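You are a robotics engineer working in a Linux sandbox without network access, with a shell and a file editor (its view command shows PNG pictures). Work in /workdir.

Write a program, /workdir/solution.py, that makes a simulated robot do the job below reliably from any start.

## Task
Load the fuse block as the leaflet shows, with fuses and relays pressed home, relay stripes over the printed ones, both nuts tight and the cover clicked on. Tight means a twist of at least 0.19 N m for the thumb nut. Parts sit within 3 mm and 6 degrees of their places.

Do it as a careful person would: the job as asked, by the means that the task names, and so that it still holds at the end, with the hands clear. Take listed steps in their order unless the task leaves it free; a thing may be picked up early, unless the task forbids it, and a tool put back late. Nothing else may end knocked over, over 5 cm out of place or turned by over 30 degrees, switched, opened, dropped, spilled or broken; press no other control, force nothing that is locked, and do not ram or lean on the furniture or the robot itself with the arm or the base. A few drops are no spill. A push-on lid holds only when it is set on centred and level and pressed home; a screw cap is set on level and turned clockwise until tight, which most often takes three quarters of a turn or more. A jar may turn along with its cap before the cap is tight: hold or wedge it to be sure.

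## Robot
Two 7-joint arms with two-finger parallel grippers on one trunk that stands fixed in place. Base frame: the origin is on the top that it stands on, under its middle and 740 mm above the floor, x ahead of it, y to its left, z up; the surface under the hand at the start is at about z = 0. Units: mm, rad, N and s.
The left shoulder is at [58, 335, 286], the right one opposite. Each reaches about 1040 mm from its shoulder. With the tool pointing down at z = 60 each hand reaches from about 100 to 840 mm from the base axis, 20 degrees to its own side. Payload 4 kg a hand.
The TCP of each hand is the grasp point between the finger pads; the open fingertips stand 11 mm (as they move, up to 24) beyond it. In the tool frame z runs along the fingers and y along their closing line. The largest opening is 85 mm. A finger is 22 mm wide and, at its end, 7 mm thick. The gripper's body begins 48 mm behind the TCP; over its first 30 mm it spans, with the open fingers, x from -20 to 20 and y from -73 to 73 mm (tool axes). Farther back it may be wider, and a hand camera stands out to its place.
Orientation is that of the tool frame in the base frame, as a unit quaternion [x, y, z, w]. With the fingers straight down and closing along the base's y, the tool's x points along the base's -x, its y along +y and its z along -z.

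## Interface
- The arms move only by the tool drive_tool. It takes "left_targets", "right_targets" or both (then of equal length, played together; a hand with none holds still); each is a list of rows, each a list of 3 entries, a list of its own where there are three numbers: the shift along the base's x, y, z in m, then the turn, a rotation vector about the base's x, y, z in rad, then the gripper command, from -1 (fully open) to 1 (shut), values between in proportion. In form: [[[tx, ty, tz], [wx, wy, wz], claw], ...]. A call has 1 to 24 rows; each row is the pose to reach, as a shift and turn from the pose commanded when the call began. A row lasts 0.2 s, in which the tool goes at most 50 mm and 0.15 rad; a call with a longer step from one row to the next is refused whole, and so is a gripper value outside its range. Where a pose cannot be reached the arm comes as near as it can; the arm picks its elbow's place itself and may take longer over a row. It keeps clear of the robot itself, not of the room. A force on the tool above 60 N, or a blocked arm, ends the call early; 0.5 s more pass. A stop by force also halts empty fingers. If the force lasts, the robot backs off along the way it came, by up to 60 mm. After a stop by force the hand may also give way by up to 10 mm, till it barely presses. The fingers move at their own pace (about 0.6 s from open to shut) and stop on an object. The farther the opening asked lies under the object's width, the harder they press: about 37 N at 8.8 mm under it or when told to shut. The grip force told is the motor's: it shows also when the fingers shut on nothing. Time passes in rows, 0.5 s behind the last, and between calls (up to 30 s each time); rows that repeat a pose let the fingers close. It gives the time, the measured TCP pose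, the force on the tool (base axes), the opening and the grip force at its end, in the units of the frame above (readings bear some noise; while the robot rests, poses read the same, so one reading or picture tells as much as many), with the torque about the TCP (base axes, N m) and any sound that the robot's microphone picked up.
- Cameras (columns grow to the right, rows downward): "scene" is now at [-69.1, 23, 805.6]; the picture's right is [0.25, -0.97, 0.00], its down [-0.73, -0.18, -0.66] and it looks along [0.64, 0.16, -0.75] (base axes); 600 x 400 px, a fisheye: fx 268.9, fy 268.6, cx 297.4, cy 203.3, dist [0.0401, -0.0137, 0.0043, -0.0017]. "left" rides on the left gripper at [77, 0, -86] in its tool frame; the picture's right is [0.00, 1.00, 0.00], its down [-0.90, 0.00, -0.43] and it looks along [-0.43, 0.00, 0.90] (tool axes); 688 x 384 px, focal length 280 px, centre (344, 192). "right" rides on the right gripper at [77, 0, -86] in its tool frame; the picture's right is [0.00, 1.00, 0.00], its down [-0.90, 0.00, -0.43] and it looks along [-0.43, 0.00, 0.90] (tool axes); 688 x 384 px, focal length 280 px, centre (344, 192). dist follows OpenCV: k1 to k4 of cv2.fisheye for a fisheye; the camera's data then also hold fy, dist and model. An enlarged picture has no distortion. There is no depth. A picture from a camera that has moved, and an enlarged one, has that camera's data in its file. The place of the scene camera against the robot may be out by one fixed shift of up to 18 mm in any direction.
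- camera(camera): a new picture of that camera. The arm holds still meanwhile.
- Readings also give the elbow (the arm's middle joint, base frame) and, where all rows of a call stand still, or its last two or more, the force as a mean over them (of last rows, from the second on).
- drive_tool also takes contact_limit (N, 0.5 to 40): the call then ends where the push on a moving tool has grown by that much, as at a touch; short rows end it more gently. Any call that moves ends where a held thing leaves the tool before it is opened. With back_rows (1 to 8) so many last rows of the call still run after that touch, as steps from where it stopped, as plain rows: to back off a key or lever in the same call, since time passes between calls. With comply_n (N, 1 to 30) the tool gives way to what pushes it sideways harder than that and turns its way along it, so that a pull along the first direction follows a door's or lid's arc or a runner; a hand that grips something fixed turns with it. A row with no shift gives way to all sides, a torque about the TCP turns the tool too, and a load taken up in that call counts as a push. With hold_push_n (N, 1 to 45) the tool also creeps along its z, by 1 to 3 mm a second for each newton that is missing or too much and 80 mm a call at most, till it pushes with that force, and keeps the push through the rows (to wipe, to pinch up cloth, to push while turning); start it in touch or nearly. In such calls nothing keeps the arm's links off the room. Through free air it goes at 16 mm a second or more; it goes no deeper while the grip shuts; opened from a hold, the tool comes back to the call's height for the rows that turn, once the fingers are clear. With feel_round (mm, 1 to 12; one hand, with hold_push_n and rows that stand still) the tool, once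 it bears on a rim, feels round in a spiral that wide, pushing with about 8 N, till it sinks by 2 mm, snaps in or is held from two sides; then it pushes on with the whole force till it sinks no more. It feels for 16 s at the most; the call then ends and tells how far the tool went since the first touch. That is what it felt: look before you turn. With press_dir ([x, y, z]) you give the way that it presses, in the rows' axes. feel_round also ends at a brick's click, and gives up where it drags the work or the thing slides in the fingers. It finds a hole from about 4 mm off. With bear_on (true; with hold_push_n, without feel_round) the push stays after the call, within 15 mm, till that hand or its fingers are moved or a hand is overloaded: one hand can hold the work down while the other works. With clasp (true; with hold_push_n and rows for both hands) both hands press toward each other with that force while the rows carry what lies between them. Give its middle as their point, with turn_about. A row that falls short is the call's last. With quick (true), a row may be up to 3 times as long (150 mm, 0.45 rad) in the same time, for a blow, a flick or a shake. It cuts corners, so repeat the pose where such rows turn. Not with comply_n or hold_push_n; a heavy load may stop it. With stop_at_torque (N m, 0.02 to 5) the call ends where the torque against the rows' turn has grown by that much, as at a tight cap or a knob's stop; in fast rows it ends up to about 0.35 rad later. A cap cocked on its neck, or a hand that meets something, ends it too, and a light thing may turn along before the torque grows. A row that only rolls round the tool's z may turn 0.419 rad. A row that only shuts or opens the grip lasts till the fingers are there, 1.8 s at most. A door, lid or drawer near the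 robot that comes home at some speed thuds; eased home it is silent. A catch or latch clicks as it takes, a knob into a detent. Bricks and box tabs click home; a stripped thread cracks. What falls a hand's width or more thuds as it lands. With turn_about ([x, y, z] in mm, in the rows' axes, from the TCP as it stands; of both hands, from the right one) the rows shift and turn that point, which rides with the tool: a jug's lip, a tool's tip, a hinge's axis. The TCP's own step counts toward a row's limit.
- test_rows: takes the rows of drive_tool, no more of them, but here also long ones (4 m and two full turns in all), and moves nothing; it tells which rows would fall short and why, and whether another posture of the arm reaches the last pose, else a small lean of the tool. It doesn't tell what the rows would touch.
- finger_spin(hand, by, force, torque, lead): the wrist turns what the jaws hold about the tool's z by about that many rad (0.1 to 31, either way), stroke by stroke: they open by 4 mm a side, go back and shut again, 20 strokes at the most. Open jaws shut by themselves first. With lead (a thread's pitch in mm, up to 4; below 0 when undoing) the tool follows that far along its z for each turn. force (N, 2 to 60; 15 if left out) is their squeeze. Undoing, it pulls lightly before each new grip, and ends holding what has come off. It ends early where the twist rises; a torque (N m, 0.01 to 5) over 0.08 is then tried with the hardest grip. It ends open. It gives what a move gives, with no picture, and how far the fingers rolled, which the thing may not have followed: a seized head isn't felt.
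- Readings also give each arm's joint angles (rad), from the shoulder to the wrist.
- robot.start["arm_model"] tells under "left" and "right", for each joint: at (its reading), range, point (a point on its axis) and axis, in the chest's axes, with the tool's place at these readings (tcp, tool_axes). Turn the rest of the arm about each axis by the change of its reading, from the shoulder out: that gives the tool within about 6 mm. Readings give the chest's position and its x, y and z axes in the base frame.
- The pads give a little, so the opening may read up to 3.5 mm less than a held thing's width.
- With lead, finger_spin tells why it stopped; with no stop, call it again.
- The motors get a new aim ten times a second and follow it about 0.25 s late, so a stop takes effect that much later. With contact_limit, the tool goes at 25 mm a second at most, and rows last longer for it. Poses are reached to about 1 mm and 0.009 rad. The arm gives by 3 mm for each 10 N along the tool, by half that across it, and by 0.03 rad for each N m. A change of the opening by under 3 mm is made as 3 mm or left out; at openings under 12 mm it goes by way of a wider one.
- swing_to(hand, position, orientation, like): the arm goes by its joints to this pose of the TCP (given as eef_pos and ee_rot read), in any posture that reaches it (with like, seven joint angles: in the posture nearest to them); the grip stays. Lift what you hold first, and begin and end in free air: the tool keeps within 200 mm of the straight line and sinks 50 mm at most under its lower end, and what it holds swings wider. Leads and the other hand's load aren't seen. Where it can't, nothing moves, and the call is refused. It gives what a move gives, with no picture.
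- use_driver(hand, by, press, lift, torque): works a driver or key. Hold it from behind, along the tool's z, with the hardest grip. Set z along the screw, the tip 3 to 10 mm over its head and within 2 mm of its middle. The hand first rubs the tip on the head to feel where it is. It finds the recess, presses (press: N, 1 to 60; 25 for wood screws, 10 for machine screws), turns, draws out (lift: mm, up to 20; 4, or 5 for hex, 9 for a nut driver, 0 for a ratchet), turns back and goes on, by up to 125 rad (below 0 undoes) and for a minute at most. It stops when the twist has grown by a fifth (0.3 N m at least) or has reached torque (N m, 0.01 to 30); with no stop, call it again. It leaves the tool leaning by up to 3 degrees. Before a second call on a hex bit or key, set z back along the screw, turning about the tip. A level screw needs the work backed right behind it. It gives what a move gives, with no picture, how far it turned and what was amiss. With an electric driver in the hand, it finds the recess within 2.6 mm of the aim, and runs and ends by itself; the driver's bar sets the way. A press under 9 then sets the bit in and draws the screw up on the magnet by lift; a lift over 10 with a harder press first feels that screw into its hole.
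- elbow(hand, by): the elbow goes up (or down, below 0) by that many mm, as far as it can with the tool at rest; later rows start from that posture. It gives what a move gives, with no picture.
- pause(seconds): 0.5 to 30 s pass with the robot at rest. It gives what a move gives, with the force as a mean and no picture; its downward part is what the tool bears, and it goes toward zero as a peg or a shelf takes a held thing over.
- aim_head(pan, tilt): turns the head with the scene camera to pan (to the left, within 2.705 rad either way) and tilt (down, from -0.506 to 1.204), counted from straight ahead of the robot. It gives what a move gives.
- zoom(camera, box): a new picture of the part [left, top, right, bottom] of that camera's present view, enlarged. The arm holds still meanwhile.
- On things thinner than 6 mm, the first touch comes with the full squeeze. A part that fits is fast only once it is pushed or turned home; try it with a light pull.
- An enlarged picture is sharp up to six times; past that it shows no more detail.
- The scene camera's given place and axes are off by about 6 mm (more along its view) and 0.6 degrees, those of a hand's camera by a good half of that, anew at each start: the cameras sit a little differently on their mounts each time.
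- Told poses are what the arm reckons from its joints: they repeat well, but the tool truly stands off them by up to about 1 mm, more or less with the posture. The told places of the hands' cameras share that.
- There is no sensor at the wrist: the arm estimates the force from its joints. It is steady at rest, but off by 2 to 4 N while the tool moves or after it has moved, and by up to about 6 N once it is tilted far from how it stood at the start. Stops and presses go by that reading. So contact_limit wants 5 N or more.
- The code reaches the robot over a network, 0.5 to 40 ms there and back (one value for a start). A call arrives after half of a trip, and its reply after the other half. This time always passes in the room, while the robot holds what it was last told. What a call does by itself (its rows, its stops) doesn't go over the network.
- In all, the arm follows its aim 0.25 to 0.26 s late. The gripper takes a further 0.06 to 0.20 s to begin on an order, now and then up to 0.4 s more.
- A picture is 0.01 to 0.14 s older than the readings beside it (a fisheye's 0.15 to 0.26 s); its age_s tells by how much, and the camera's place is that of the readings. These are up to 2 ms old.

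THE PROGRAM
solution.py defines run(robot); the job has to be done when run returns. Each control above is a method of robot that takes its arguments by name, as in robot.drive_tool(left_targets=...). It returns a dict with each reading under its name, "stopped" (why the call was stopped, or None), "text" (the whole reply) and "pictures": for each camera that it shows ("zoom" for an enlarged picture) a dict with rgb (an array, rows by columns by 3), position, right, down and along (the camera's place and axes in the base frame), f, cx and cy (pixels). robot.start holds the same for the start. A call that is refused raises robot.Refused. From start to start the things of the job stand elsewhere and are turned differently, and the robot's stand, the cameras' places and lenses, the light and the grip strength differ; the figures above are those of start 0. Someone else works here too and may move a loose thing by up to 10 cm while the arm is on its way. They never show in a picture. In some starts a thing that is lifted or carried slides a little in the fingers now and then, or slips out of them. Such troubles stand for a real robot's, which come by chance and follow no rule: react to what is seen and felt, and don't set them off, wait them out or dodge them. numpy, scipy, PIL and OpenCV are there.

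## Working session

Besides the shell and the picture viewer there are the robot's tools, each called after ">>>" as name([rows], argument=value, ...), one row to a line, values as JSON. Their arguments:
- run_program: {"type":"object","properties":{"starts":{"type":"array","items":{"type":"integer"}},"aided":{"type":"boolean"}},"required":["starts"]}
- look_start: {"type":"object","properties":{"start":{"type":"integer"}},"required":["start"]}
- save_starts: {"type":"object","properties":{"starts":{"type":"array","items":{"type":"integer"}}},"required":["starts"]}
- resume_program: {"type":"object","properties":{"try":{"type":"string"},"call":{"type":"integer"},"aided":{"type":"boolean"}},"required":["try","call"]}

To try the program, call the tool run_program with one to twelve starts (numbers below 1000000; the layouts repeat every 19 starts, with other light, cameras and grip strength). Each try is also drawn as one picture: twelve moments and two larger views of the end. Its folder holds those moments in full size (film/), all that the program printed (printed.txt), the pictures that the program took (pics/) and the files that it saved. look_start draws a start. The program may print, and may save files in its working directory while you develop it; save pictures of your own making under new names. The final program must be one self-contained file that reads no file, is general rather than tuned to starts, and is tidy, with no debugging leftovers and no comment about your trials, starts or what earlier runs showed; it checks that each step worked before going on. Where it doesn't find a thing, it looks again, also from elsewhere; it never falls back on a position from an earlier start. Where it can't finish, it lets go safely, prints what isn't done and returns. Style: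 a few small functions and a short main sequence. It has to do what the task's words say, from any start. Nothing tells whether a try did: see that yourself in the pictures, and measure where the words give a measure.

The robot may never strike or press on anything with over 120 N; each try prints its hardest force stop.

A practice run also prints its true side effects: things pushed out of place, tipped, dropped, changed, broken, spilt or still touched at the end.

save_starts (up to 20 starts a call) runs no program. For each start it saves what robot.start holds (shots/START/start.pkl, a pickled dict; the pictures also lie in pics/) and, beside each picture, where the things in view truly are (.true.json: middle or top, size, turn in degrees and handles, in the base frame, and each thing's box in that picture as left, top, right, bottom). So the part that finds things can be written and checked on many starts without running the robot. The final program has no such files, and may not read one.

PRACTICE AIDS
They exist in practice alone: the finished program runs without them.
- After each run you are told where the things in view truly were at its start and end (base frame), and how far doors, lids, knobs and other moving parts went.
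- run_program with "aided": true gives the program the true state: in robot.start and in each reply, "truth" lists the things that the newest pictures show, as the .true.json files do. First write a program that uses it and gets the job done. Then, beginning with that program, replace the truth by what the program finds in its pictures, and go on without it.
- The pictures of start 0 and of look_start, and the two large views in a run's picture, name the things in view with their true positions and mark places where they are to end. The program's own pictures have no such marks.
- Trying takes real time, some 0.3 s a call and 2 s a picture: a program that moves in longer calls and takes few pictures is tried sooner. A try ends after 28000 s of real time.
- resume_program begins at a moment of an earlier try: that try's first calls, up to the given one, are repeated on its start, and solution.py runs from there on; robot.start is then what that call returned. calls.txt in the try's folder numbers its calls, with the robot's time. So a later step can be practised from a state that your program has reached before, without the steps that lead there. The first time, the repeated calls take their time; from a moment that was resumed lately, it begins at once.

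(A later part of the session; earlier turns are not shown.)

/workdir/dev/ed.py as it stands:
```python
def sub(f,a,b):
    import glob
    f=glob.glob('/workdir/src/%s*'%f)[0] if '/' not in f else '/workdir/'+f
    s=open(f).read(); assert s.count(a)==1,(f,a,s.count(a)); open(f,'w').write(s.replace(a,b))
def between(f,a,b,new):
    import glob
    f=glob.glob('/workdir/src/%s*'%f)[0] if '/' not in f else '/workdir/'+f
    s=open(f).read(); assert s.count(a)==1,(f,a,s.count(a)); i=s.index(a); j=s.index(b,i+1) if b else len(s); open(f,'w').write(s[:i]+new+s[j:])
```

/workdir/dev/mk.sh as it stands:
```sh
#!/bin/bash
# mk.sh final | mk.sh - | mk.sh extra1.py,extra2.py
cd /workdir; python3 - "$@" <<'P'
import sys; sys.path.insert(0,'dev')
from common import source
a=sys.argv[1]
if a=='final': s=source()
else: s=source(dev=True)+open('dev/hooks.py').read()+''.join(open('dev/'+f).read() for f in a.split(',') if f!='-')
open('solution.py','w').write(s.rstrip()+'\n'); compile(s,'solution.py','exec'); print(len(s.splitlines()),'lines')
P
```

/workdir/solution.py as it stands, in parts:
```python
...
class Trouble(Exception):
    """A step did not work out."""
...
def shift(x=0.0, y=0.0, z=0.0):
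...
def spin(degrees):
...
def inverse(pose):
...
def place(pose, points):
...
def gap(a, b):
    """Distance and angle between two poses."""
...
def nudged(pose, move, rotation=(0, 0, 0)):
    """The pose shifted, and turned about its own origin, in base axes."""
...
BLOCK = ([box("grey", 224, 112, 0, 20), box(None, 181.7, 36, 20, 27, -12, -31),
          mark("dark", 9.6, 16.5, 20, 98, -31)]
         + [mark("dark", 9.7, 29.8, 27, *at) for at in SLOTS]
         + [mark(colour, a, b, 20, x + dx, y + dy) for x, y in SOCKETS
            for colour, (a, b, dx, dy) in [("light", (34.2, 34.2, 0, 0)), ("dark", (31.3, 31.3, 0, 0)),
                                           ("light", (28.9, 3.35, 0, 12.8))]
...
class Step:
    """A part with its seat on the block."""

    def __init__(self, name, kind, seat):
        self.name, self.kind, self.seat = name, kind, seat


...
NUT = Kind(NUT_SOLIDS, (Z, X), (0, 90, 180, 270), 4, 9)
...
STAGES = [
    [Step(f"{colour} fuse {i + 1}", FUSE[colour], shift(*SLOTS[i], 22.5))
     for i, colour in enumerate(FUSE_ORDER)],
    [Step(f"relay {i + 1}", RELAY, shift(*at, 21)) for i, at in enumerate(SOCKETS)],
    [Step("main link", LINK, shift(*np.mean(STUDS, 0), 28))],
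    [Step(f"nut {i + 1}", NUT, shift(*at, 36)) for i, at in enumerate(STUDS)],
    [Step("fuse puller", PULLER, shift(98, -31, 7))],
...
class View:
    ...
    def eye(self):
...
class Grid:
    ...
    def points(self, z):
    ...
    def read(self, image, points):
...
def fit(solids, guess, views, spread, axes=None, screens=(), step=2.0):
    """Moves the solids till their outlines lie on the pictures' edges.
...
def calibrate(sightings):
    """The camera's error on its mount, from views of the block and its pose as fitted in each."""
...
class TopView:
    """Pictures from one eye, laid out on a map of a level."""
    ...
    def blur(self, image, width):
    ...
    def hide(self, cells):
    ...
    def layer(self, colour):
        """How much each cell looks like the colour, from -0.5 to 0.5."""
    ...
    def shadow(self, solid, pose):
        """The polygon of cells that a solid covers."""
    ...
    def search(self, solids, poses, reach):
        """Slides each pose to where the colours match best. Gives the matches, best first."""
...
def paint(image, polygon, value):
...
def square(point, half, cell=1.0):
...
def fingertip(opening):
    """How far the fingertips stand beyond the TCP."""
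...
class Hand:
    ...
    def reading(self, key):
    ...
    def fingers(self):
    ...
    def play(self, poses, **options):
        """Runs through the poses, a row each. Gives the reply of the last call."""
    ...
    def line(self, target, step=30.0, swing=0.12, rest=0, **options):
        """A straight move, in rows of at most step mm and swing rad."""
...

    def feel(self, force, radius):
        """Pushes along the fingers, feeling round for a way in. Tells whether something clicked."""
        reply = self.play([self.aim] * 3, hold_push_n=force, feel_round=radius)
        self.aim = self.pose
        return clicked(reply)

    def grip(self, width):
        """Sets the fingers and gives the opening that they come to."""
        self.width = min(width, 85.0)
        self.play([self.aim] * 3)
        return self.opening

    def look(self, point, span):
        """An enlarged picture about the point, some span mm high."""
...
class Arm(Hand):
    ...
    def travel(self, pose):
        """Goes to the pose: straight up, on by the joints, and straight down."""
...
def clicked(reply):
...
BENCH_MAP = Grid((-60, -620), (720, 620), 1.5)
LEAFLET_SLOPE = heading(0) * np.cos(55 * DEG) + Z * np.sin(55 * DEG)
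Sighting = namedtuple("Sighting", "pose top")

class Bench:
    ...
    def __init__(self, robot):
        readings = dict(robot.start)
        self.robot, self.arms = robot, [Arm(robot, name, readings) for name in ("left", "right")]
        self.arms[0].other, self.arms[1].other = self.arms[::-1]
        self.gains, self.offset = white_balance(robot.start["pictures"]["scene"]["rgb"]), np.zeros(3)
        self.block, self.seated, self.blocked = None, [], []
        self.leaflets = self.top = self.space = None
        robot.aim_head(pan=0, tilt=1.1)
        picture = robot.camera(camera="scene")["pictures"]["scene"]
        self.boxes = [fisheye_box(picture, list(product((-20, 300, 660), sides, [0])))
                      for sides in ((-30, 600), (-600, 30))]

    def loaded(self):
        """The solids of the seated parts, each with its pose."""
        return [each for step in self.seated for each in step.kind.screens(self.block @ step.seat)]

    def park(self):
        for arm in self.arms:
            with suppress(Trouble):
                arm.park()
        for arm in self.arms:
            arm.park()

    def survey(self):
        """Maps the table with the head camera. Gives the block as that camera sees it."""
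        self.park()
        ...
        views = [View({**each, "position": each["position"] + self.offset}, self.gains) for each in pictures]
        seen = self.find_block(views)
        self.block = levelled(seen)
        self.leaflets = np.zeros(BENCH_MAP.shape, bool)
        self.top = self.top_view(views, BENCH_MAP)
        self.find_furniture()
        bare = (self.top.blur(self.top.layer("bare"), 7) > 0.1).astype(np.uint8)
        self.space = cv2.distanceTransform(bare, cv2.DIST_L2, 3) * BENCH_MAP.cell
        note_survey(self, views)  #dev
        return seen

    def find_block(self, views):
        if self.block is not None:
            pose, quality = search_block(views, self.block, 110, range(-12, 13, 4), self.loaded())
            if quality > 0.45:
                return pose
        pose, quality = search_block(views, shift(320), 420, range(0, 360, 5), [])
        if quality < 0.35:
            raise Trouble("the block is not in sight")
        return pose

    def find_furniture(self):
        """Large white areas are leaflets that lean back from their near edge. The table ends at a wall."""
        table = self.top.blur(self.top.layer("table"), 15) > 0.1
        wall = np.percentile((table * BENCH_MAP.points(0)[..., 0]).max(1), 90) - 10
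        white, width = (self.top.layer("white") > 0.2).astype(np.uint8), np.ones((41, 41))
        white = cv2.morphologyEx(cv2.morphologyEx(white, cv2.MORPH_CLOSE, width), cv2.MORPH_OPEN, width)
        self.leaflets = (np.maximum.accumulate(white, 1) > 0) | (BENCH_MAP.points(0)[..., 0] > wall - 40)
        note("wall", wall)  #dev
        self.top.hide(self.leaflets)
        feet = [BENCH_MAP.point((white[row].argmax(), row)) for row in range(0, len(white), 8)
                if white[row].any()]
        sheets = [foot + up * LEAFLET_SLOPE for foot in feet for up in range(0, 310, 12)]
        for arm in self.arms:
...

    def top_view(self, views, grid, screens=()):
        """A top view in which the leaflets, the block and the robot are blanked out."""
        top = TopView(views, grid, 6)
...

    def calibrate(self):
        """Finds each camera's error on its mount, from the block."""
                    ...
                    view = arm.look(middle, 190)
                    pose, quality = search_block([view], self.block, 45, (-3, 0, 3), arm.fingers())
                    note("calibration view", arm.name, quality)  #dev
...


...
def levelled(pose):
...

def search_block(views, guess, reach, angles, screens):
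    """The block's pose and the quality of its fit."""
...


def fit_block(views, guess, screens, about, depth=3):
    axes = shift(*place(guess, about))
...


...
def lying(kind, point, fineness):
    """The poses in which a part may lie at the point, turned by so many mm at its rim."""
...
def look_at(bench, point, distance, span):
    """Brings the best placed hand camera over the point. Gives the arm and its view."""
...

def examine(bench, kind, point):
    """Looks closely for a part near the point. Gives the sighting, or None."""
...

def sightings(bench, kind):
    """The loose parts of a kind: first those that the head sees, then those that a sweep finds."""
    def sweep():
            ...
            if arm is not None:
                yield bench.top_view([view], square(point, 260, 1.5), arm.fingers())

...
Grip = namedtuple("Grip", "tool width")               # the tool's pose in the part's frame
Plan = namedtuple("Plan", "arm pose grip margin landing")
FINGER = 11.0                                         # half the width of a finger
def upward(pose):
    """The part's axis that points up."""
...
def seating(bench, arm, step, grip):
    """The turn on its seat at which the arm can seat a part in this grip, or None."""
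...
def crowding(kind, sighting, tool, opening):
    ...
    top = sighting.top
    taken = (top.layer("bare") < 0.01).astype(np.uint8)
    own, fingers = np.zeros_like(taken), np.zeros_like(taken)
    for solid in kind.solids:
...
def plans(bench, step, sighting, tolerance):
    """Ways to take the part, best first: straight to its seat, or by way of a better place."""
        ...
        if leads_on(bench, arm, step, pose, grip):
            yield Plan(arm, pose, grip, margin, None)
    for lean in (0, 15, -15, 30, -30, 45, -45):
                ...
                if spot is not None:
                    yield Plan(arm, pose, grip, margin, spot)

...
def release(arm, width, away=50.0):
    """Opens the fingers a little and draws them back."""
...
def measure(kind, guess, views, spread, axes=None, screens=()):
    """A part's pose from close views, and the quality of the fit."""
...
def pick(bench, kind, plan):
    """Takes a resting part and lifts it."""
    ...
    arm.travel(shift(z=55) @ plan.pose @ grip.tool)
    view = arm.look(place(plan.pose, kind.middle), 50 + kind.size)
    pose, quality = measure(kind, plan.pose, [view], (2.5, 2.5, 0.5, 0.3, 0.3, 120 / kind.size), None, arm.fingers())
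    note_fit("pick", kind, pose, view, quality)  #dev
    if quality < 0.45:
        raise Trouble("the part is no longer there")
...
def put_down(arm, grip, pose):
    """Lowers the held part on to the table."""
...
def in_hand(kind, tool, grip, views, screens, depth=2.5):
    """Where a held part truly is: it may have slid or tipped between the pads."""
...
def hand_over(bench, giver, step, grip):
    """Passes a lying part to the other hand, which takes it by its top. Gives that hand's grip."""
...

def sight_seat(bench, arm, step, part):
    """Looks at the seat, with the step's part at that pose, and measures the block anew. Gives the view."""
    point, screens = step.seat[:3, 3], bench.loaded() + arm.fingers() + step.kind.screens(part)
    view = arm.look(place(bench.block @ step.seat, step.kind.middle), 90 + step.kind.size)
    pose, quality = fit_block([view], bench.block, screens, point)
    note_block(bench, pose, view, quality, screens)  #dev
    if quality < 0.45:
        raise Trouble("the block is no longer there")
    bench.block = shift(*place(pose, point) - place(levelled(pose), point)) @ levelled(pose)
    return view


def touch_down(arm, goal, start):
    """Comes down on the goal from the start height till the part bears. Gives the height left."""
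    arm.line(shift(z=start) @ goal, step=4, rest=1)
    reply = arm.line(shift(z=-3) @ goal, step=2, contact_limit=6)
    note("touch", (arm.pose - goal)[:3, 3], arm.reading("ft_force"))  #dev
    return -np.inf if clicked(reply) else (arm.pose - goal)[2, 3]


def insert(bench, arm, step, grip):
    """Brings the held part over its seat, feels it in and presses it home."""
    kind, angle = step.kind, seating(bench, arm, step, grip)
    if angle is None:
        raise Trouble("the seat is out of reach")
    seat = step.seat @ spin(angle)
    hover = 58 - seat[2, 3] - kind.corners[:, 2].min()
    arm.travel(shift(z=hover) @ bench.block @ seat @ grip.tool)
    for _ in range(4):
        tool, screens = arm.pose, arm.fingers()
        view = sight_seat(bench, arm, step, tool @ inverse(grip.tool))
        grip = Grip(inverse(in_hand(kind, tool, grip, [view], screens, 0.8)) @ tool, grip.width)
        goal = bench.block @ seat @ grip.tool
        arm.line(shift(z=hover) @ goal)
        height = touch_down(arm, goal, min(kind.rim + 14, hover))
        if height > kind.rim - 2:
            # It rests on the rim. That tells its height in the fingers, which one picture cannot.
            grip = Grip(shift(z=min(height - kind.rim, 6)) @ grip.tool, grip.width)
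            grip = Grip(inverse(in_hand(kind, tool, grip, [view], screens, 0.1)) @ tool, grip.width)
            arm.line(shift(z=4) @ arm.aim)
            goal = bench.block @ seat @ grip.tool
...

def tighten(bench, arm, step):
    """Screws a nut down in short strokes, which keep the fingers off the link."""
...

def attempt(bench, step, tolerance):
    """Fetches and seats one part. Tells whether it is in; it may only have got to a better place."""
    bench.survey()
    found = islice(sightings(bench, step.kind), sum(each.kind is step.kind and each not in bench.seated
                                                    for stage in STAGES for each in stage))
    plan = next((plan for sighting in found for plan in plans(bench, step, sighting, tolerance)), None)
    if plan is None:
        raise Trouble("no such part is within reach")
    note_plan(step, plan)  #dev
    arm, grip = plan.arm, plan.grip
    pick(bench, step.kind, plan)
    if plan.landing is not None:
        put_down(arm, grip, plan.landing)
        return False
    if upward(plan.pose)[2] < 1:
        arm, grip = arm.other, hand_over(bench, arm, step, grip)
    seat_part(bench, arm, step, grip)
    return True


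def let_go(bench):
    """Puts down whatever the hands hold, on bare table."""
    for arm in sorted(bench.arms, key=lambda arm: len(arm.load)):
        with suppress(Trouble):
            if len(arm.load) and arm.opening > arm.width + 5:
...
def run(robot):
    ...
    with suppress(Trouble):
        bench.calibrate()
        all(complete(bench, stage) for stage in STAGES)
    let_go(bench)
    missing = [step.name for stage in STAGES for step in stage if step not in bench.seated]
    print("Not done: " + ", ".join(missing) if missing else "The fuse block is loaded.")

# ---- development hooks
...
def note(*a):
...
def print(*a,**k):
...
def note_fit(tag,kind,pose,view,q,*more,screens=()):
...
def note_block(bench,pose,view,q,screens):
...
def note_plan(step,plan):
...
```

```bash
cd /workdir; cat > /tmp/e.py <<'E'
from ed import *
between('50','    def feel(','    def grip(','''    def push(self, force, shifts=((0, 0, 0),) * 2, **options):
        """Pushes along the fingers while it makes the shifts. Tells whether something clicked."""
        reply = self.play([self.aim @ shift(*each) for each in shifts], hold_push_n=force, **options)
        self.aim = self.pose
        return clicked(reply)

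''')
# bench
between('60','        seen = self.find_block(views)','        bare = ','''        self.leaflets = np.zeros(BENCH_MAP.shape, bool)
        self.find_furniture(self.top_view(views, BENCH_MAP))
        seen = self.find_block(views)
        self.block = levelled(seen)
        self.top = self.top_view(views, BENCH_MAP, self.loaded())
''')
between('60','    def find_block(','        white, width','''    def find_block(self, views):
        if self.block is not None:
            pose, quality = self.search_block(views, self.block, 110, range(-12, 13, 4), self.loaded())
            if quality > 0.45:
                return pose
        pose, quality = self.search_block(views, shift(320), 420, range(0, 360, 5), [])
        if quality < 0.35:
            raise Trouble("the block is not in sight")
        return pose

    def search_block(self, views, guess, reach, angles, screens):
        """The block's pose and the quality of its fit."""
        top = self.top_view(views, square(guess[:3, 3], reach + 140, 2.0), level=20)
        best = top.search(BLOCK, [guess @ spin(angle) for angle in angles], reach)[0].pose
        return fit_block(views, best, screens, np.zeros(3), 8)

    def find_furniture(self, top):
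        """Large white areas are leaflets that lean back from their near edge. The table ends at a wall."""
        table = top.blur(top.layer("table"), 15) > 0.1
        wall = np.percentile((table * BENCH_MAP.points(0)[..., 0]).max(1), 90) - 10
''')
sub('60','(self.top.layer("white") > 0.2)','(top.layer("white") > 0.2)')
sub('60','''        note("wall", wall)  #dev
        self.top.hide(self.leaflets)
''','')
between('60','    def top_view(','        limbs = ','''    def top_view(self, views, grid, screens=(), level=6):
        """A top view in which the leaflets, the robot and the screens are blanked out."""
        top = TopView(views, grid, level)
        blank = BENCH_MAP.read(self.leaflets, grid.points(0)).astype(np.uint8)
        for solid, pose in screens:
            paint(blank, top.shadow(solid, pose), 1)
''')
sub('60','pose, quality = search_block([view], self.block, 45','pose, quality = self.search_block([view], self.block, 45')
between('60','def search_block(views','def fit_block','')
sub('60','''        self.block, self.seated, self.blocked = None, [], []''','''        self.block, self.seated, self.placed, self.blocked = None, [], {}, []''')
sub('60','''        return [each for step in self.seated for each in step.kind.screens(self.block @ step.seat)]''','''        return [each for step in self.seated for each in step.kind.screens(self.block @ step.home)]''')
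sub('25','''    """A part with its seat on the block."""

    def __init__(self, name, kind, seat):
        self.name, self.kind, self.seat = name, kind, seat''','''    """A part with its seat on the block. A nut goes on down its thread from there."""

    def __init__(self, name, kind, seat, thread=0):
        self.name, self.kind, self.seat, self.home = name, kind, seat, shift(z=-thread) @ seat''')
sub('25','NUT, shift(*at, 36))','NUT, shift(*at, 36), 6)')
sub('60','''Sighting = namedtuple("Sighting", "pose top")''','''Sighting = namedtuple("Sighting", "pose top level")''')
between('60','def examine(','def sightings(','''def recognise(kind, view, top, point):
    """The part's best match on the point's level, and the quality of its fit."""
    fits = []
    for match in top.search(kind.solids, lying(kind, point, 3.5), 15 + kind.size / 4)[:6]:
        spread = (1.5, 1.5, 3, 2, 2, 200 / kind.size) if point[2] else (1.5, 1.5, 0.3, 0.5, 0.5, 200 / kind.size)
        pose, quality = fit(kind.solids, match.pose, [view], spread)
        fits.append((top.search(kind.solids, [pose], 0)[0], quality))
    return max(fits, key=lambda each: each[0].score * each[1])


def examine(bench, kind, point):
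    """Looks closely for a part near the point, on the table or up on something. Gives the sighting, or None."""
    arm, view = look_at(bench, point, 210 + kind.size / 2, 100 + kind.size)
    if arm is None:
        return None
    top = bench.top_view([view], square(point, 70 + kind.size / 2), arm.fingers() + bench.loaded())
    match, quality = recognise(kind, view, top, point)
    level, middle = 0, place(match.pose, kind.middle)
    if top.grid.read(top.blur(top.layer("table") > 0, 1.8 * kind.size), middle) < 0.35:
        for height in PERCHES:
            other, its = recognise(kind, view, top, middle + (view.eye - middle) * height / view.eye[2]
                                   - middle[2] * (1 - height / view.eye[2]) * Z)
            if its * other.share > quality * match.share:
                match, quality, level = other, its, height
    note_fit("examine", kind, match.pose, view, quality, match.score, match.share, level)  #dev
    return Sighting(match.pose, top, level) if quality > 0.5 and match.share > 0.35 else None


''')
sub('60','''Sighting = named''','''PERCHES = (9, 22)                                     # levels of a part stuck in a rack, or lying on one
Sighting = named''')
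sub('60','square(point, 260, 1.5), arm.fingers())','square(point, 260, 1.5), arm.fingers() + bench.loaded())')
sub('70','''    taken = (top.layer("bare") < 0.01).astype(np.uint8)
''','''    taken = (~top.seen if sighting.level else top.layer("bare") < 0.01).astype(np.uint8)
''')
sub('70','Plan = namedtuple("Plan", "arm pose grip margin landing")','Plan = namedtuple("Plan", "arm pose grip margin landing level")')
sub('70','yield Plan(arm, pose, grip, margin, None)','yield Plan(arm, pose, grip, margin, None, sighting.level)')
sub('70','yield Plan(arm, pose, grip, margin, spot)','yield Plan(arm, pose, grip, margin, spot, sighting.level)')
between('80','    view = arm.look(place(plan.pose','    if quality < 0.45:','''    middle, yaw = place(plan.pose, kind.middle), 120 / kind.size
    views = [arm.look(middle, 50 + kind.size)]
    pose, quality = measure(kind, plan.pose, views, (2.5, 2.5, 0.5, 0.3, 0.3, yaw), None, arm.fingers())
    if plan.level or quality < 0.55:
        screens = arm.fingers()
        arm.line(shift(z=15) @ arm.aim @ shift(x=-40))
        views.append(arm.look(middle, 50 + kind.size))
        pose, quality = measure(kind, plan.pose, views, (3, 3, 5, 2 * yaw, 2 * yaw, yaw), None, screens)
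    note_fit("pick", kind, pose, views[0], quality, len(views), pose[2, :3])  #dev
''')
between('80','def sight_seat(','def tighten(','''def sight_seat(bench, arm, step, part):
    """Looks at the seat, with the step's part at that pose, and measures the block anew. Gives the view."""
    point, screens = step.seat[:3, 3], bench.loaded() + arm.fingers() + step.kind.screens(part)
    view = arm.look(place(bench.block @ step.seat, step.kind.middle), 90 + step.kind.size)
    pose, quality = fit_block([view], bench.block, screens, point)
    if quality < 0.55:
        pose, quality = bench.search_block([view], bench.block, 40, range(-9, 10, 3), screens)
    note_block(bench, pose, view, quality, screens)  #dev
    if quality < 0.45:
        raise Trouble("the block is no longer there")
    bench.block = shift(*place(pose, point) - place(levelled(pose), point)) @ levelled(pose)
    return view


def take_aim(bench, arm, step, grip, on_rim=False):
    """Measures the block and the held part in one picture. Gives the grip as it truly is.

    One picture cannot tell how deep the part sits in the fingers; resting on the rim does.
    """
    view = sight_seat(bench, arm, step, arm.pose @ inverse(grip.tool))
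    if on_rim:
        error = (arm.pose @ inverse(grip.tool) - bench.block @ step.seat)[2, 3] - step.kind.rim
        grip = Grip(shift(z=np.clip(error, -3, 6)) @ grip.tool, grip.width)
    part = in_hand(step.kind, arm.pose, grip, [view], arm.fingers(), 0.1 if on_rim else 0.8)
    return Grip(inverse(part) @ arm.pose, grip.width)


def height_over(arm, goal):
    return (arm.pose - goal)[2, 3]


def goes_in(arm, kind, goal, start):
    """Lowers the part from the start height till it bears a light push. Tells whether it is past the rim."""
    arm.line(shift(z=start) @ goal, step=4, rest=1)
    arm.line(shift(z=-3) @ goal, step=2, contact_limit=6)
    touch = height_over(arm, goal)
    if touch > 2:
        arm.push(11)
    note("touch", touch, (arm.pose - goal)[:3, 3], arm.reading("ft_force"))  #dev
    return height_over(arm, goal) < max(kind.rim * 0.55, min(touch, kind.rim + 2) - 2.5)


def insert(bench, arm, step, grip, seat):
    """Brings the held part over its seat and lowers it in, feeling round if it must."""
    kind = step.kind
    hover = 58 - seat[2, 3] - kind.corners[:, 2].min()
    arm.travel(shift(z=hover) @ bench.block @ seat @ grip.tool)
    for _ in range(4):
        grip = take_aim(bench, arm, step, grip)
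        goal = bench.block @ seat @ grip.tool
        arm.line(shift(z=hover) @ goal)
        if goes_in(arm, kind, goal, min(kind.rim + 14, hover)):
            return
        grip = take_aim(bench, arm, step, grip, on_rim=True)
        goal = bench.block @ seat @ grip.tool
        arm.line(shift(z=5) @ arm.aim, step=3)
        if goes_in(arm, kind, goal, height_over(arm, goal)):
            return
        arm.push(11, feel_round=3)
        note("felt", (arm.pose - goal)[:3, 3], arm.reading("ft_force"))  #dev
        if height_over(arm, goal) < kind.rim * 0.65:
            return
        arm.line(shift(z=hover - height_over(arm, goal)) @ arm.aim, step=8)
    raise Trouble("the part does not go in")


def click_home(arm, force):
    """Presses straight, then rocking from side to side, then harder. Tells whether it clicked."""
    rocking = [(0, y, 0) for y in (1, 2, 2, 1, 0, -1, -2, -2, -1, 0)]
    return arm.push(force) or arm.push(force - 4, rocking) or arm.push(force + 8)


def seat_height(bench, arm, step):
    """How far above its seat the step's part is seen to sit."""
    view = sight_seat(bench, arm, step, bench.block @ step.seat)
    seat = bench.block @ step.seat
    screens = bench.loaded() + arm.fingers() + [(solid, bench.block) for solid in BLOCK[:2]]
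    pose, quality = measure(step.kind, seat, [view], (0.1, 0.1, 3, 0.1, 0.1, 0.1), None, screens)
    note_fit("seated", step.kind, pose, view, quality, inverse(seat) @ pose, screens=screens)  #dev
    if quality < 0.4:
        del bench.placed[step]
        raise Trouble("the part is not in its seat")
    return (pose - seat)[2, 3]


def seat_part(bench, arm, step, grip):
    """Seats the held part and lets go of it. Tells whether it clicked."""
    angle = seating(bench, arm, step, grip)
    if angle is None:
        raise Trouble("the seat is out of reach")
    insert(bench, arm, step, grip, step.seat @ spin(angle))
    bench.placed[step] = arm, shift(z=45) @ step.seat @ spin(angle) @ grip.tool
    home = step.kind.press and click_home(arm, step.kind.press)
    note("pressed", home, (inverse(bench.block @ step.seat) @ arm.pose @ inverse(grip.tool))[:3, 3], arm.reading("ft_force"))  #dev
    release(arm, grip.width, 45)
    return home


def tamp(bench, arm, step):
    """Presses a part down with the shut fingertips."""
    above, width = arm.aim, arm.width
    top = place(bench.block @ step.seat, Z * (step.kind.corners[:, 2].max() + fingertip(0)))
    arm.grip(0)
    arm.line(nudged(above, top + 14 * Z - above[:3, 3]))
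    arm.line(shift(z=-17) @ arm.aim, step=2, contact_limit=6)
    arm.push(step.kind.press + 10)
    arm.line(above)
    arm.grip(width)


def finish(bench, step, clicked_home):
    """Checks a placed part by sight, and presses or screws it down as far as it needs."""
    arm, above = bench.placed[step]
    if gap(arm.pose, bench.block @ above)[0] > 25:
        arm.width = np.ptp(step.kind.corners[:, 1]) + 11
        arm.travel(bench.block @ above)
    height = seat_height(bench, arm, step)
    if step.kind is NUT and height < 3:
        tighten(bench, arm, step)
        height = seat_height(bench, arm, step) - (step.home - step.seat)[2, 3]
    elif step.kind.press and (height > 2 or not clicked_home):
        tamp(bench, arm, step)
        height = seat_height(bench, arm, step)
    if height > 2.5:
        raise Trouble("the part is not home")


''')
between('90','def attempt(','def let_go(','''def attempt(bench, step, tolerance):
    """Fetches and seats one part. Tells whether it is in; it may only have got to a better place."""
    bench.survey()
    clicked_home = False
    if step not in bench.placed:
        left = sum(each.kind is step.kind and each not in bench.seated for stage in STAGES for each in stage)
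        plan = next((plan for sighting in islice(sightings(bench, step.kind), left)
                     for plan in plans(bench, step, sighting, tolerance)), None)
        if plan is None:
            raise Trouble("no such part is within reach")
        note_plan(step, plan)  #dev
        arm, grip = plan.arm, plan.grip
        pick(bench, step.kind, plan)
        if plan.landing is not None:
            put_down(arm, grip, plan.landing)
            return False
        if upward(plan.pose)[2] < 1:
            arm, grip = arm.other, hand_over(bench, arm, step, grip)
        clicked_home = seat_part(bench, arm, step, grip)
    finish(bench, step, clicked_home)
    return True


''')
sub('90','''    with suppress(Trouble):
        bench.calibrate()
        all(complete(bench, stage) for stage in STAGES)
''','''    try:
        bench.calibrate()
        all(complete(bench, stage) for stage in STAGES)
    except Trouble as trouble:
        print(trouble)
''')
E
PYTHONPATH=dev python3 /tmp/e.py; cat > dev/y1.py <<'E'
def complete(bench,stage):
    for step in stage:
        for tol in (15,15,15,40,100):
            try:
                if attempt(bench,step,tol): bench.seated.append(step); break
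            except Trouble as t:
                print(step.name,str(t)[:70]); let_go(bench)
                if 'not in sight' in str(t): return False
    return True
E
dev/mk.sh y1.py; python3 -m pyflakes solution.py 2>&1 | head
```

```text
1577 lines
python3.13: No module named pyflakes
```

>>> run_program(starts=[1,3,6,7])

```text
start 1: the program ran to its end; ended at 3237 s after 1964 calls; force stops 0; side effects: none; picture: runs/028_start1/film.png
truly, at the start (base frame, mm): fuse block middle [323.0, -55.0, 23.0], turned -88.0 degrees; main fuse link middle [346.0, -286.0, 8.0], turned -161.0 degrees; fuse puller middle [474.0, -247.0, 19.0], turned 60.0 degrees; yellow fuse middle [254.0, 303.0, 5.0], turned 122.0 degrees; red fuse middle [122.0, 162.0, 5.0], turned 165.0 degrees; green fuse middle [185.0, 1.0, 5.0], turned -8.0 degrees; blue fuse middle [495.0, 240.0, 5.0], turned -37.0 degrees; yellow fuse middle [179.0, 59.0, 5.0], turned -162.0 degrees; orange fuse middle [450.0, 305.0, 5.0], turned 56.0 degrees; green fuse middle [480.0, 178.0, 5.0], turned 104.0 degrees; red fuse middle [106.0, 29.0, 5.0], turned -168.0 degrees; blue fuse middle [326.0, 307.0, 5.0], turned -112.0 degrees; relay middle [265.0, -280.0, 14.0], turned 58.0 degrees; relay middle [171.0, -345.0, 14.0], turned 159.0 degrees; relay middle [342.0, -383.0, 14.0], turned 22.0 degrees; thumb nut middle [491.0, -111.0, 7.0], turned 77.0 degrees
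truly, at the end (base frame, mm): fuse block middle [342.0, -66.0, 23.0], turned -87.0 degrees; main fuse link middle [376.0, -130.0, 35.0], turned 95.0 degrees; fuse puller middle [474.0, -247.0, 19.0], turned 60.0 degrees; yellow fuse middle [306.0, 24.0, 27.0], turned 93.0 degrees; red fuse middle [307.0, 4.0, 27.0], turned 93.0 degrees; green fuse middle [313.0, -96.0, 27.0], turned 93.0 degrees; blue fuse middle [647.0, 156.0, 8.0], turned -7.0 degrees; yellow fuse middle [311.0, -56.0, 27.0], turned -87.0 degrees; orange fuse middle [312.0, -76.0, 27.0], turned -87.0 degrees; green fuse middle [308.0, -16.0, 27.0], turned -87.0 degrees; red fuse middle [314.0, -116.0, 27.0], turned 93.0 degrees; blue fuse middle [316.0, -136.0, 27.0], turned -87.0 degrees; relay middle [367.0, 26.0, 27.0], turned -87.0 degrees; relay middle [369.0, -16.0, 28.0], turned -87.0 degrees; relay middle [372.0, -58.0, 28.0], turned -87.0 degrees; thumb nut middle [378.0, -156.0, 37.0], turned -132.0 degrees
red fuse 2 no clear way
blue fuse 4 stopped in row 6 (left hand): the held thing left the tool; the comman
blue fuse 4 the part is not home
blue fuse 4 the part is not home
blue fuse 4 the part is not home
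blue fuse 4 the part is not home
relay 2 the arm fell short
relay 2 the fingers came down on something
relay 2 the fingers came down on something
nut 1 stopped in row 1 (right hand): the held thing left the tool; the comma
fuse puller no clear way
fuse puller no clear way
fuse puller the part is no longer there
fuse puller no clear way
fuse puller no clear way
Not done: blue fuse 4, fuse puller

start 3: the program ran to its end; ended at 3412 s after 1935 calls; force stops 0; side effects: none; picture: runs/028_start3/film.png
truly, at the start (base frame, mm): fuse block middle [250.0, -9.0, 23.0], turned 88.0 degrees; main fuse link middle [270.0, -248.0, 8.0], turned 69.0 degrees; fuse puller middle [193.0, -250.0, 19.0], turned -54.0 degrees; yellow fuse middle [207.0, 237.0, 5.0], turned -105.0 degrees; red fuse middle [147.0, 115.0, 5.0], turned -101.0 degrees; green fuse middle [429.0, 335.0, 5.0], turned -9.0 degrees; blue fuse middle [365.0, -6.0, 5.0], turned 11.0 degrees; yellow fuse middle [300.0, 145.0, 5.0], turned 159.0 degrees; orange fuse middle [491.0, 122.0, 5.0], turned 9.0 degrees; green fuse middle [383.0, 104.0, 5.0], turned -84.0 degrees; red fuse middle [308.0, 366.0, 5.0], turned 92.0 degrees; blue fuse middle [488.0, 190.0, 5.0], turned -155.0 degrees; relay middle [383.0, -346.0, 14.0], turned -96.0 degrees; relay middle [268.0, -344.0, 14.0], turned -85.0 degrees; relay middle [461.0, -211.0, 14.0], turned 159.0 degrees; thumb nut middle [140.0, -224.0, 7.0], turned 99.0 degrees
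truly, at the end (base frame, mm): fuse block middle [244.0, -7.0, 23.0], turned 86.0 degrees; main fuse link middle [219.0, 62.0, 35.0], turned -94.0 degrees; fuse puller middle [193.0, -250.0, 19.0], turned -54.0 degrees; yellow fuse middle [133.0, 227.0, 5.0], turned -42.0 degrees; red fuse middle [279.0, 38.0, 27.0], turned 86.0 degrees; green fuse middle [271.0, -61.0, 27.0], turned 86.0 degrees; blue fuse middle [280.0, 58.0, 27.0], turned 86.0 degrees; yellow fuse middle [268.0, -101.0, 27.0], turned -94.0 degrees; orange fuse middle [276.0, -1.0, 27.0], turned 86.0 degrees; green fuse middle [277.0, 19.0, 27.0], turned 86.0 degrees; red fuse middle [270.0, -81.0, 27.0], turned -94.0 degrees; blue fuse middle [273.0, -41.0, 27.0], turned -94.0 degrees; relay middle [214.0, -11.0, 27.0], turned 86.0 degrees; relay middle [211.0, -53.0, 28.0], turned 86.0 degrees; relay middle [207.0, -95.0, 27.0], turned 86.0 degrees; thumb nut middle [217.0, 37.0, 37.0], turned -97.0 degrees
green fuse 3 stopped (right hand): the held thing left the tool; the commanded pose
green fuse 3 stopped (right hand): the held thing left the tool; the commanded pose
yellow fuse 5 no clear way
yellow fuse 5 no clear way
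yellow fuse 5 no clear way
yellow fuse 5 no clear way
yellow fuse 5 no clear way
orange fuse 6 stopped (left hand): the held thing left the tool; the commanded pose 
relay 1 the fingers came down on something
relay 2 no such part is within reach
relay 2 no such part is within reach
relay 2 no such part is within reach
relay 3 no such part is within reach
relay 3 no such part is within reach
relay 3 no such part is within reach
relay 3 no such part is within reach
nut 2 the part is not in its seat
nut 2 the fingers came down on something
nut 2 the part is no longer there
nut 2 no such part is within reach
nut 2 no such part is within reach
fuse puller no clear way
fuse puller no clear way
fuse puller no clear way
fuse puller no clear way
fuse puller the part is no longer there
Not done: yellow fuse 5, nut 2, fuse puller

start 6: the program ran to its end; ended at 3600 s after 1846 calls; force stops 0; side effects: none; picture: runs/028_start6/film.png
truly, at the start (base frame, mm): fuse block middle [339.0, 10.0, 23.0], turned -94.0 degrees; main fuse link middle [392.0, -259.0, 8.0], turned 5.0 degrees; fuse puller middle [465.0, -334.0, 19.0], turned -19.0 degrees; yellow fuse middle [138.0, 8.0, 5.0], turned 84.0 degrees; red fuse middle [360.0, 330.0, 5.0], turned 77.0 degrees; green fuse middle [190.0, 25.0, 5.0], turned -171.0 degrees; blue fuse middle [251.0, 318.0, 5.0], turned 172.0 degrees; yellow fuse middle [489.0, 309.0, 5.0], turned 45.0 degrees; orange fuse middle [123.0, 134.0, 5.0], turned -30.0 degrees; green fuse middle [285.0, 159.0, 5.0], turned -37.0 degrees; red fuse middle [474.0, 212.0, 5.0], turned -11.0 degrees; blue fuse middle [206.0, 133.0, 5.0], turned 60.0 degrees; relay middle [226.0, -247.0, 14.0], turned -152.0 degrees; relay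 middle [160.0, -216.0, 14.0], turned -48.0 degrees; relay middle [265.0, -313.0, 14.0], turned 88.0 degrees; thumb nut middle [487.0, -214.0, 7.0], turned 116.0 degrees
truly, at the end (base frame, mm): fuse block middle [352.0, 2.0, 23.0], turned -90.0 degrees; main fuse link middle [383.0, -65.0, 35.0], turned 90.0 degrees; fuse puller middle [465.0, -334.0, 19.0], turned -19.0 degrees; red fuse middle [322.0, -47.0, 27.0], turned -90.0 degrees; yellow fuse middle [321.0, 93.0, 27.0], turned -90.0 degrees; red fuse middle [321.0, 73.0, 27.0], turned -90.0 degrees; relay middle [382.0, 92.0, 27.0], turned -89.0 degrees; relay middle [382.0, 8.0, 27.0], turned -90.0 degrees; relay middle [102.0, -80.0, 14.0], turned 92.0 degrees; thumb nut middle [383.0, -90.0, 37.0], turned 180.0 degrees; thumb nut middle [383.0, -40.0, 39.0], turned 173.0 degrees; fuse cover middle [471.0, 64.0, 15.0], turned 89.0 degrees; corner post middle [337.0, -449.0, 37.0], turned -90.0 degrees; wire fork middle [291.0, -449.0, 37.0], turned -90.0 degrees; corner post middle [245.0, -449.0, 37.0], turned -90.0 degrees; wire fork middle [383.0, -449.0, 37.0], turned -90.0 degrees
blue fuse 4 no clear way
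blue fuse 4 the part is not home
yellow fuse 5 the part is not home
yellow fuse 5 the part is not home
blue fuse 9 no clear way
blue fuse 9 no clear way
blue fuse 9 no clear way
relay 2 no such part is within reach
relay 2 stopped (left hand): the held thing left the tool; the commanded pose 
relay 2 no clear way
relay 3 no such part is within reach
relay 3 no such part is within reach
relay 3 no such part is within reach
nut 1 no such part is within reach
nut 1 no such part is within reach
nut 1 no such part is within reach
fuse puller no clear way
fuse puller no clear way
fuse puller no clear way
fuse puller no clear way
fuse puller no clear way
cover no clear way
cover no clear way
cover no clear way
cover no clear way
cover no clear way
Not done: relay 2, fuse puller, cover

start 7: the program ran to its end; ended at 3127 s after 1852 calls; force stops 0; side effects: none; picture: runs/028_start7/film.png
truly, at the start (base frame, mm): fuse block middle [333.0, -46.0, 23.0], turned -91.0 degrees; main fuse link middle [444.0, -365.0, 8.0], turned 98.0 degrees; fuse puller middle [483.0, -215.0, 19.0], turned -6.0 degrees; yellow fuse middle [119.0, 218.0, 5.0], turned 106.0 degrees; red fuse middle [157.0, 20.0, 5.0], turned 49.0 degrees; green fuse middle [163.0, 78.0, 5.0], turned -138.0 degrees; blue fuse middle [188.0, 290.0, 5.0], turned -57.0 degrees; yellow fuse middle [372.0, 340.0, 5.0], turned 83.0 degrees; orange fuse middle [223.0, -28.0, 5.0], turned 9.0 degrees; green fuse middle [442.0, 80.0, 5.0], turned 88.0 degrees; red fuse middle [236.0, 86.0, 5.0], turned 133.0 degrees; blue fuse middle [396.0, 270.0, 5.0], turned 85.0 degrees; relay middle [348.0, -374.0, 14.0], turned 175.0 degrees; relay middle [244.0, -361.0, 14.0], turned 21.0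 degrees; relay middle [293.0, -333.0, 14.0], turned -161.0 degrees; thumb nut middle [171.0, -125.0, 7.0], turned -160.0 degrees
truly, at the end (base frame, mm): fuse block middle [335.0, -22.0, 23.0], turned -95.0 degrees; main fuse link middle [359.0, -91.0, 35.0], turned -94.0 degrees; fuse puller middle [295.0, -117.0, 25.0], turned 85.0 degrees; yellow fuse middle [305.0, -8.0, 27.0], turned 85.0 degrees; red fuse middle [300.0, -67.0, 27.0], turned -95.0 degrees; green fuse middle [302.0, -47.0, 27.0], turned -95.0 degrees; blue fuse middle [307.0, 12.0, 27.0], turned 85.0 degrees; yellow fuse middle [312.0, 72.0, 27.0], turned -95.0 degrees; orange fuse middle [303.0, -28.0, 27.0], turned 85.0 degrees; green fuse middle [309.0, 32.0, 27.0], turned -95.0 degrees; red fuse middle [310.0, 52.0, 27.0], turned -95.0 degrees; blue fuse middle [298.0, -87.0, 27.0], turned -95.0 degrees; relay middle [372.0, 65.0, 27.0], turned -95.0 degrees; relay middle [365.0, -19.0, 27.0], turned -95.0 degrees; relay middle [369.0, 23.0, 27.0], turned -95.0 degrees; thumb nut middle [361.0, -67.0, 37.0], turned -119.0 degrees
blue fuse 4 no clear way
yellow fuse 5 no clear way
yellow fuse 5 no clear way
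nut 2 the fingers missed the part
fuse puller no clear way
fuse puller no clear way
The fuse block is loaded.
```

```bash
cd /workdir; for r in 1 3 6 7; do echo "== $r"; grep -E 'touch|felt|pressed|seated' runs/028_start$r/log.txt | sed -E 's/^\[([0-9]+)\|[0-9]+\] //' | awk '/^touch/{gsub(/[][]/," "); printf "t%.0f>%.0f ",$2,$5} /^felt/{gsub(/[][]/," "); printf "F%.0f ",$4} /^pressed/{printf "%s ",substr($2,1,1)} /^seated/{gsub(/[][]/," "); printf "s%.1f | ",$(NF-3)}'; echo; done; python3 - <<'E'
import cv2
im=cv2.imread('/workdir/runs/028_start7/film.png'); cv2.imwrite('/workdir/pics/m.png',im[600:,:640])
E
ls runs/028_start7/*.jpg | tail -4
```

```text
== 1
t4>3 T s-0.9 | t6>3 T s-1.1 | t7>5 T s-2.1 | t7>5 F s3.6 | s3.1 | s3.1 | s3.0 | s2.9 | s3.1 | s3.2 | s2.8 | t8>4 T s-0.3 | t8>6 T s-1.5 | t6>4 T s-1.2 | t4>3 T s-0.6 | t5>4 T s-1.3 | t4>4 T s-2.1 | t8>8 t11>5 T s-0.0 | t9>9 t4>4 T s0.2 | t-2>-2 0 s-1.6 | t7>7 t8>1 0 s-0.2 | s-5.7 | s-5.5 | t-1>-1 0 s0.1 | s-5.7 | t0>0 T s-0.3 | 
== 3
t9>6 T s-0.6 | t8>5 T s-0.3 | t5>4 T s0.2 | t5>5 T s0.9 | t4>3 T s0.0 | t6>4 T s-0.4 | t10>6 T s-0.8 | t4>3 T s-0.9 | t3>2 T s-1.9 | t8>8 t11>5 T s-0.2 | t3>-2 F s-1.6 | s-1.6 | t-1>-1 0 s-0.9 | t1>1 0 s0.1 | s-5.9 | t10>8 t10>10 F6 0 s-3.5 | t1>1 T s0.2 | 
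== 6
t8>5 T s0.1 | t8>4 T s-0.7 | t11>9 t9>8 F5 T s-1.2 | t7>5 F s3.6 | s3.1 | s3.0 | s0.3 | t18>18 t12>12 F2 F s3.7 | s3.1 | s3.0 | s2.7 | s3.4 | s-0.3 | t7>5 F s3.3 | s-0.8 | t14>13 t4>4 T s-0.1 | t6>5 T s0.1 | t7>5 T s-1.4 | t4>3 T s-1.2 | t3>3 T s-1.7 | t-1>-1 0 s-0.3 | t-0>-0 0 s-0.1 | s-3.7 | t8>3 0 s0.2 | s-5.6 | 
== 7
t6>4 T s-0.6 | t7>4 T s-1.6 | t7>4 T s-1.4 | t6>5 T s-0.7 | t8>5 T s-0.1 | t5>2 T s-1.1 | t7>3 T s-0.8 | t6>3 T s0.5 | t6>5 T s-1.1 | t5>2 T s-1.6 | t4>2 T s-1.3 | t5>2 T s-2.0 | t-1>-1 0 s-1.0 | t-0>-0 0 s-0.4 | s-6.1 | t8>-0 0 s-1.2 | s-6.7 | s-6.6 | t-1>-1 0 s-1.8 | t1>1 T s0.2 | 
runs/028_start7/d198_block.jpg
runs/028_start7/d199_inhand.jpg
runs/028_start7/d200_block.jpg
runs/028_start7/d201_seated.jpg
```

```bash
cd /workdir; stat -c '%y %n' runs/028_start*/printed.txt runs/028_start*/solution.py | cut -c12-20,36-; for r in 1 3 6 7; do echo $r $(ls runs/028_start$r/pics/*.png | wc -l) $(grep survey runs/028_start$r/log.txt | tail -1 | awk '{print $NF}'); done; stat -c '%y %n' runs/028_start7/d0[0-2]0*.jpg runs/028_start7/pics/*0_* | cut -c12-20,36- | head -8; python3 - <<'E'
import collections
for r in ('028_start7',):
    T=collections.Counter(); N=collections.Counter(); prev=0
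    for l in open(f'/workdir/runs/{r}/calls.txt'):
        a=l.split(); t=float(a[1]); T[a[3]]+=t-prev; N[a[3]]+=1; prev=t
    print({k:(N[k],round(T[k])) for k in N})
E
grep -E 'PLAN' runs/028_start7/log.txt | cut -c1-42 | tr '\n' ' '
```

```text
18:04:02. runs/028_start1/printed.txt
18:02:12. runs/028_start3/printed.txt
19:14:26. runs/028_start6/printed.txt
18:03:22. runs/028_start7/printed.txt
17:31:16. runs/028_start1/solution.py
17:31:15. runs/028_start3/solution.py
17:31:16. runs/028_start6/solution.py
17:31:15. runs/028_start7/solution.py
1 256 94.32
3 336 159.29
6 240 4544.16
7 224 84.18
17:32:13. runs/028_start7/d010_survey.jpg
17:33:00. runs/028_start7/d020_pick.jpg
00:00:00. runs/028_start7/pics/000_left.json
00:00:00. runs/028_start7/pics/000_left.png
00:00:00. runs/028_start7/pics/000_right.json
00:00:00. runs/028_start7/pics/000_right.png
00:00:00. runs/028_start7/pics/000_scene.json
00:00:00. runs/028_start7/pics/000_scene.png
{'aim_head': (1, 1), 'camera': (1, 0), 'swing_to': (295, 1186), 'drive_tool': (1331, 1934), 'zoom': (220, 5)}
[47|96] PLAN yellow fuse 1 left w 30.0 m 6 [93|185] PLAN red fuse 2 left w 30.0 m 6 z [144|275] PLAN green fuse 3 left w 30.0 m  [188|361] PLAN blue fuse 4 right w 30.0 m  [216|418] PLAN blue fuse 4 right w 30.0 m  [265|508] PLAN yellow fuse 5 right w 30.0  [291|565] PLAN yellow fuse 5 right w 30.0  [315|618] PLAN yellow fuse 5 right w 30.0  [374|710] PLAN orange fuse 6 right w 30.0  [426|797] PLAN green fuse 7 left w 30.0 m  [483|899] PLAN red fuse 8 left w 30.0 m 6  [540|992] PLAN blue fuse 9 left w 30.0 m 6 [583|1077] PLAN relay 1 right w 27.7 m 6 z [627|1163] PLAN relay 2 left w 27.7 m 6 z  [670|1226] PLAN relay 2 right w 27.7 m 6 z [714|1312] PLAN relay 3 right w 27.7 m 6 z [734|1355] PLAN relay 3 right w 38.01 m 6  [754|1390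] PLAN relay 3 right w 38.01 m 6  [774|1425] PLAN relay 3 right w 27.7 m 6 z [819|1511] PLAN main link right w 18.0 m 6 [845|1562] PLAN nut 1 left w 26.0 m 6 z [  [1220|2173] PLAN nut 2 left w 26.0 m 6 z [ [1803|3048] PLAN fuse puller right w 18.0  [1829|3090] PLAN cover right w 41.0 m 6 z  
```

```bash
cd /workdir; for r in 1 3 6 7; do echo "== $r"; grep -B2 'no clear way' runs/028_start$r/log.txt | grep -v -E '^--|survey' | cut -c1-105 | sed -E 's/ +/ /g' | awk '!s[substr($0,index($0,"]"),32)]++' | head -12; done; grep survey runs/028_start6/log.txt | awk '{d=$NF-p; if(d>30) print $1,d; p=$NF}' | tr '\n' ' '
```

```text
== 1
[99|178] PLAN red fuse 2 right w 30.0 m 6 z [-0. -0. -1.] landing None
[102|182] pick d012 q 0.92 at [128.8 159.9 4.8] up [1. 0. 0.] 1 [1. 0. 0.]
[106|188] PRINT red fuse 2 no clear way
[1767|2966] examine d191 q 0.07 at [-41.8 602. 6. ] up [1. 0. 0.] 300.87 0.6383219 0
[1771|2972] examine d192 q 0.72 at [372.4 659.2 48.8] up [0. 0. 1.] 86.18 0.33145592 22
[1771|2972] PRINT fuse puller no clear way
[1798|3006] examine d197 q 0.08 at [-44. 604.2 6. ] up [1. 0. 0.] 287.97 0.62082523 0
[1802|3012] examine d198 q 0.41 at [367.3 661.3 6. ] up [1. 0. 0.] 136.75 0.30859458 0
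[1893|3128] examine d216 q 0.31 at [373.7 -85.1 20.5] up [-0. -0. -1.] 34.05 0.14349303 9
[1896|3132] spots 116/0.19@-81,68 77/0.12@-54,-64 -74/-0.16@316,-192
[1927|3170] examine d222 q 0.07 at [-43.1 601.7 6. ] up [1. 0. 0.] 300.86 0.6423923 0
[1931|3176] examine d223 q 0.43 at [366.6 660. 6. ] up [1. 0. 0.] 131.3 0.2989578 0
== 3
[367|690] PLAN yellow fuse 5 right w 30.0 m 6 z [ 0. 0. -1.] landing None
[370|704] pick d055 q 0.81 at [140.2 189.6 4.7] up [1. 0. 0.] 1 [ 1. 0. -0.]
[374|710] PRINT yellow fuse 5 no clear way
[395|757] pick d058 q 0.86 at [ 70. 171.2 4.7] up [1. 0. 0.] 1 [ 1. 0. -0.]
[421|812] pick d061 q 0.82 at [ 99.6 231.7 4.7] up [1. 0. 0.] 1 [1. 0. 0.]
[446|864] pick d064 q 0.81 at [160. 230.6 4.8] up [1. 0. 0.] 1 [ 1. 0. -0.]
[474|921] pick d067 q 0.86 at [ 69.2 231.3 4.8] up [1. 0. 0.] 1 [ 1. 0. -0.]
[1738|3112] spots
[1741|3115] spots 514/0.72@-67,-47 509/0.73@-67,-52 394/0.56@-61,-32 147/0.58@193,-250 -1/-0.00@207,-86 -
[1741|3115] PRINT fuse puller no clear way
[1783|3174] spots 56/0.09@-90,-68
[1786|3177] spots 514/0.72@-67,-47 504/0.72@-67,-52 391/0.55@-61,-32 143/0.56@195,-250 -1/-0.00@207,-86 -
== 6
[214|406] PLAN blue fuse 4 right w 30.0 m 6 z [ 0. 0. -1.] landing None
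[217|415] pick d033 q 0.86 at [204.4 127.6 4.6] up [1. 0. 0.] 1 [ 1. -0. -0.]
[221|421] PRINT blue fuse 4 no clear way
[594|1071] PLAN blue fuse 9 right w 30.0 m 6 z [ 0. -0. -1.] landing None
[597|1085] pick d104 q 0.87 at [171.1 279.8 4.8] up [1. 0. 0.] 1 [ 1. 0. -0.]
[601|1091] PRINT blue fuse 9 no clear way
[622|1141] pick d107 q 0.84 at [171.2 205.8 4.7] up [1. 0. 0.] 1 [ 1. 0. -0.]
[647|1197] pick d110 q 0.8 at [171.2 129.7 4.7] up [1. 0. 0.] 1 [ 1. 0. -0.]
[849|1626] PLAN relay 2 left w 27.7 m 6 z [-0. -0. -1.] landing None
[852|1635] pick d138 q 0.77 at [ 155.1 -212.8 13.8] up [1. 0. 0.] 1 [ 1. -0. -0.]
[856|1641] PRINT relay 2 no clear way
[1817|3557] spots 363/0.54@-66,320 179/0.27@292,670 149/0.21@343,716 -51/-0.09@-96,585 -122/-0.28@-94,464
== 7
[188|361] PLAN blue fuse 4 right w 30.0 m 6 z [-0. -0. -1.] landing None
[195|381] pick d028 q 0.86 at [186.3 295.8 4.8] up [1. 0. 0.] 1 [ 1. -0. -0.]
[199|387] PRINT blue fuse 4 no clear way
[265|508] PLAN yellow fuse 5 right w 30.0 m 6 z [ 0. -0. -1.] landing None
[268|523] pick d039 q 0.87 at [121.9 212.3 4.8] up [1. 0. 0.] 1 [ 1. -0. -0.]
[272|529] PRINT yellow fuse 5 no clear way
[294|578] pick d042 q 0.92 at [175.4 265.5 4.9] up [1. 0. 0.] 1 [ 1. 0. -0.]
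[1723|2942] examine d175 q 0.39 at [ 517.4 -233.4 9. ] up [0. 1. 0.] 38.2 0.11698382 0
[1729|2952] spots 134/0.22@-86,-67 72/0.11@-90,86
[1729|2952] PRINT fuse puller no clear way
[1787|3027] examine d186 q 0.46 at [556.6 152.6 9. ] up [0. 1. 0.] 102.37 0.30323607 0
[1790|3031] spots 142/0.22@-88,-63 77/0.12@-90,87 65/0.10@-89,-56
[797|1512] 271.12 [944|1826] 137.23 [958|1905] 253.75 [1003|2056] 479.81 [1097|2286] 1131.46 [1115|2372] 1020.62 [1133|2458] 1174.32 
```

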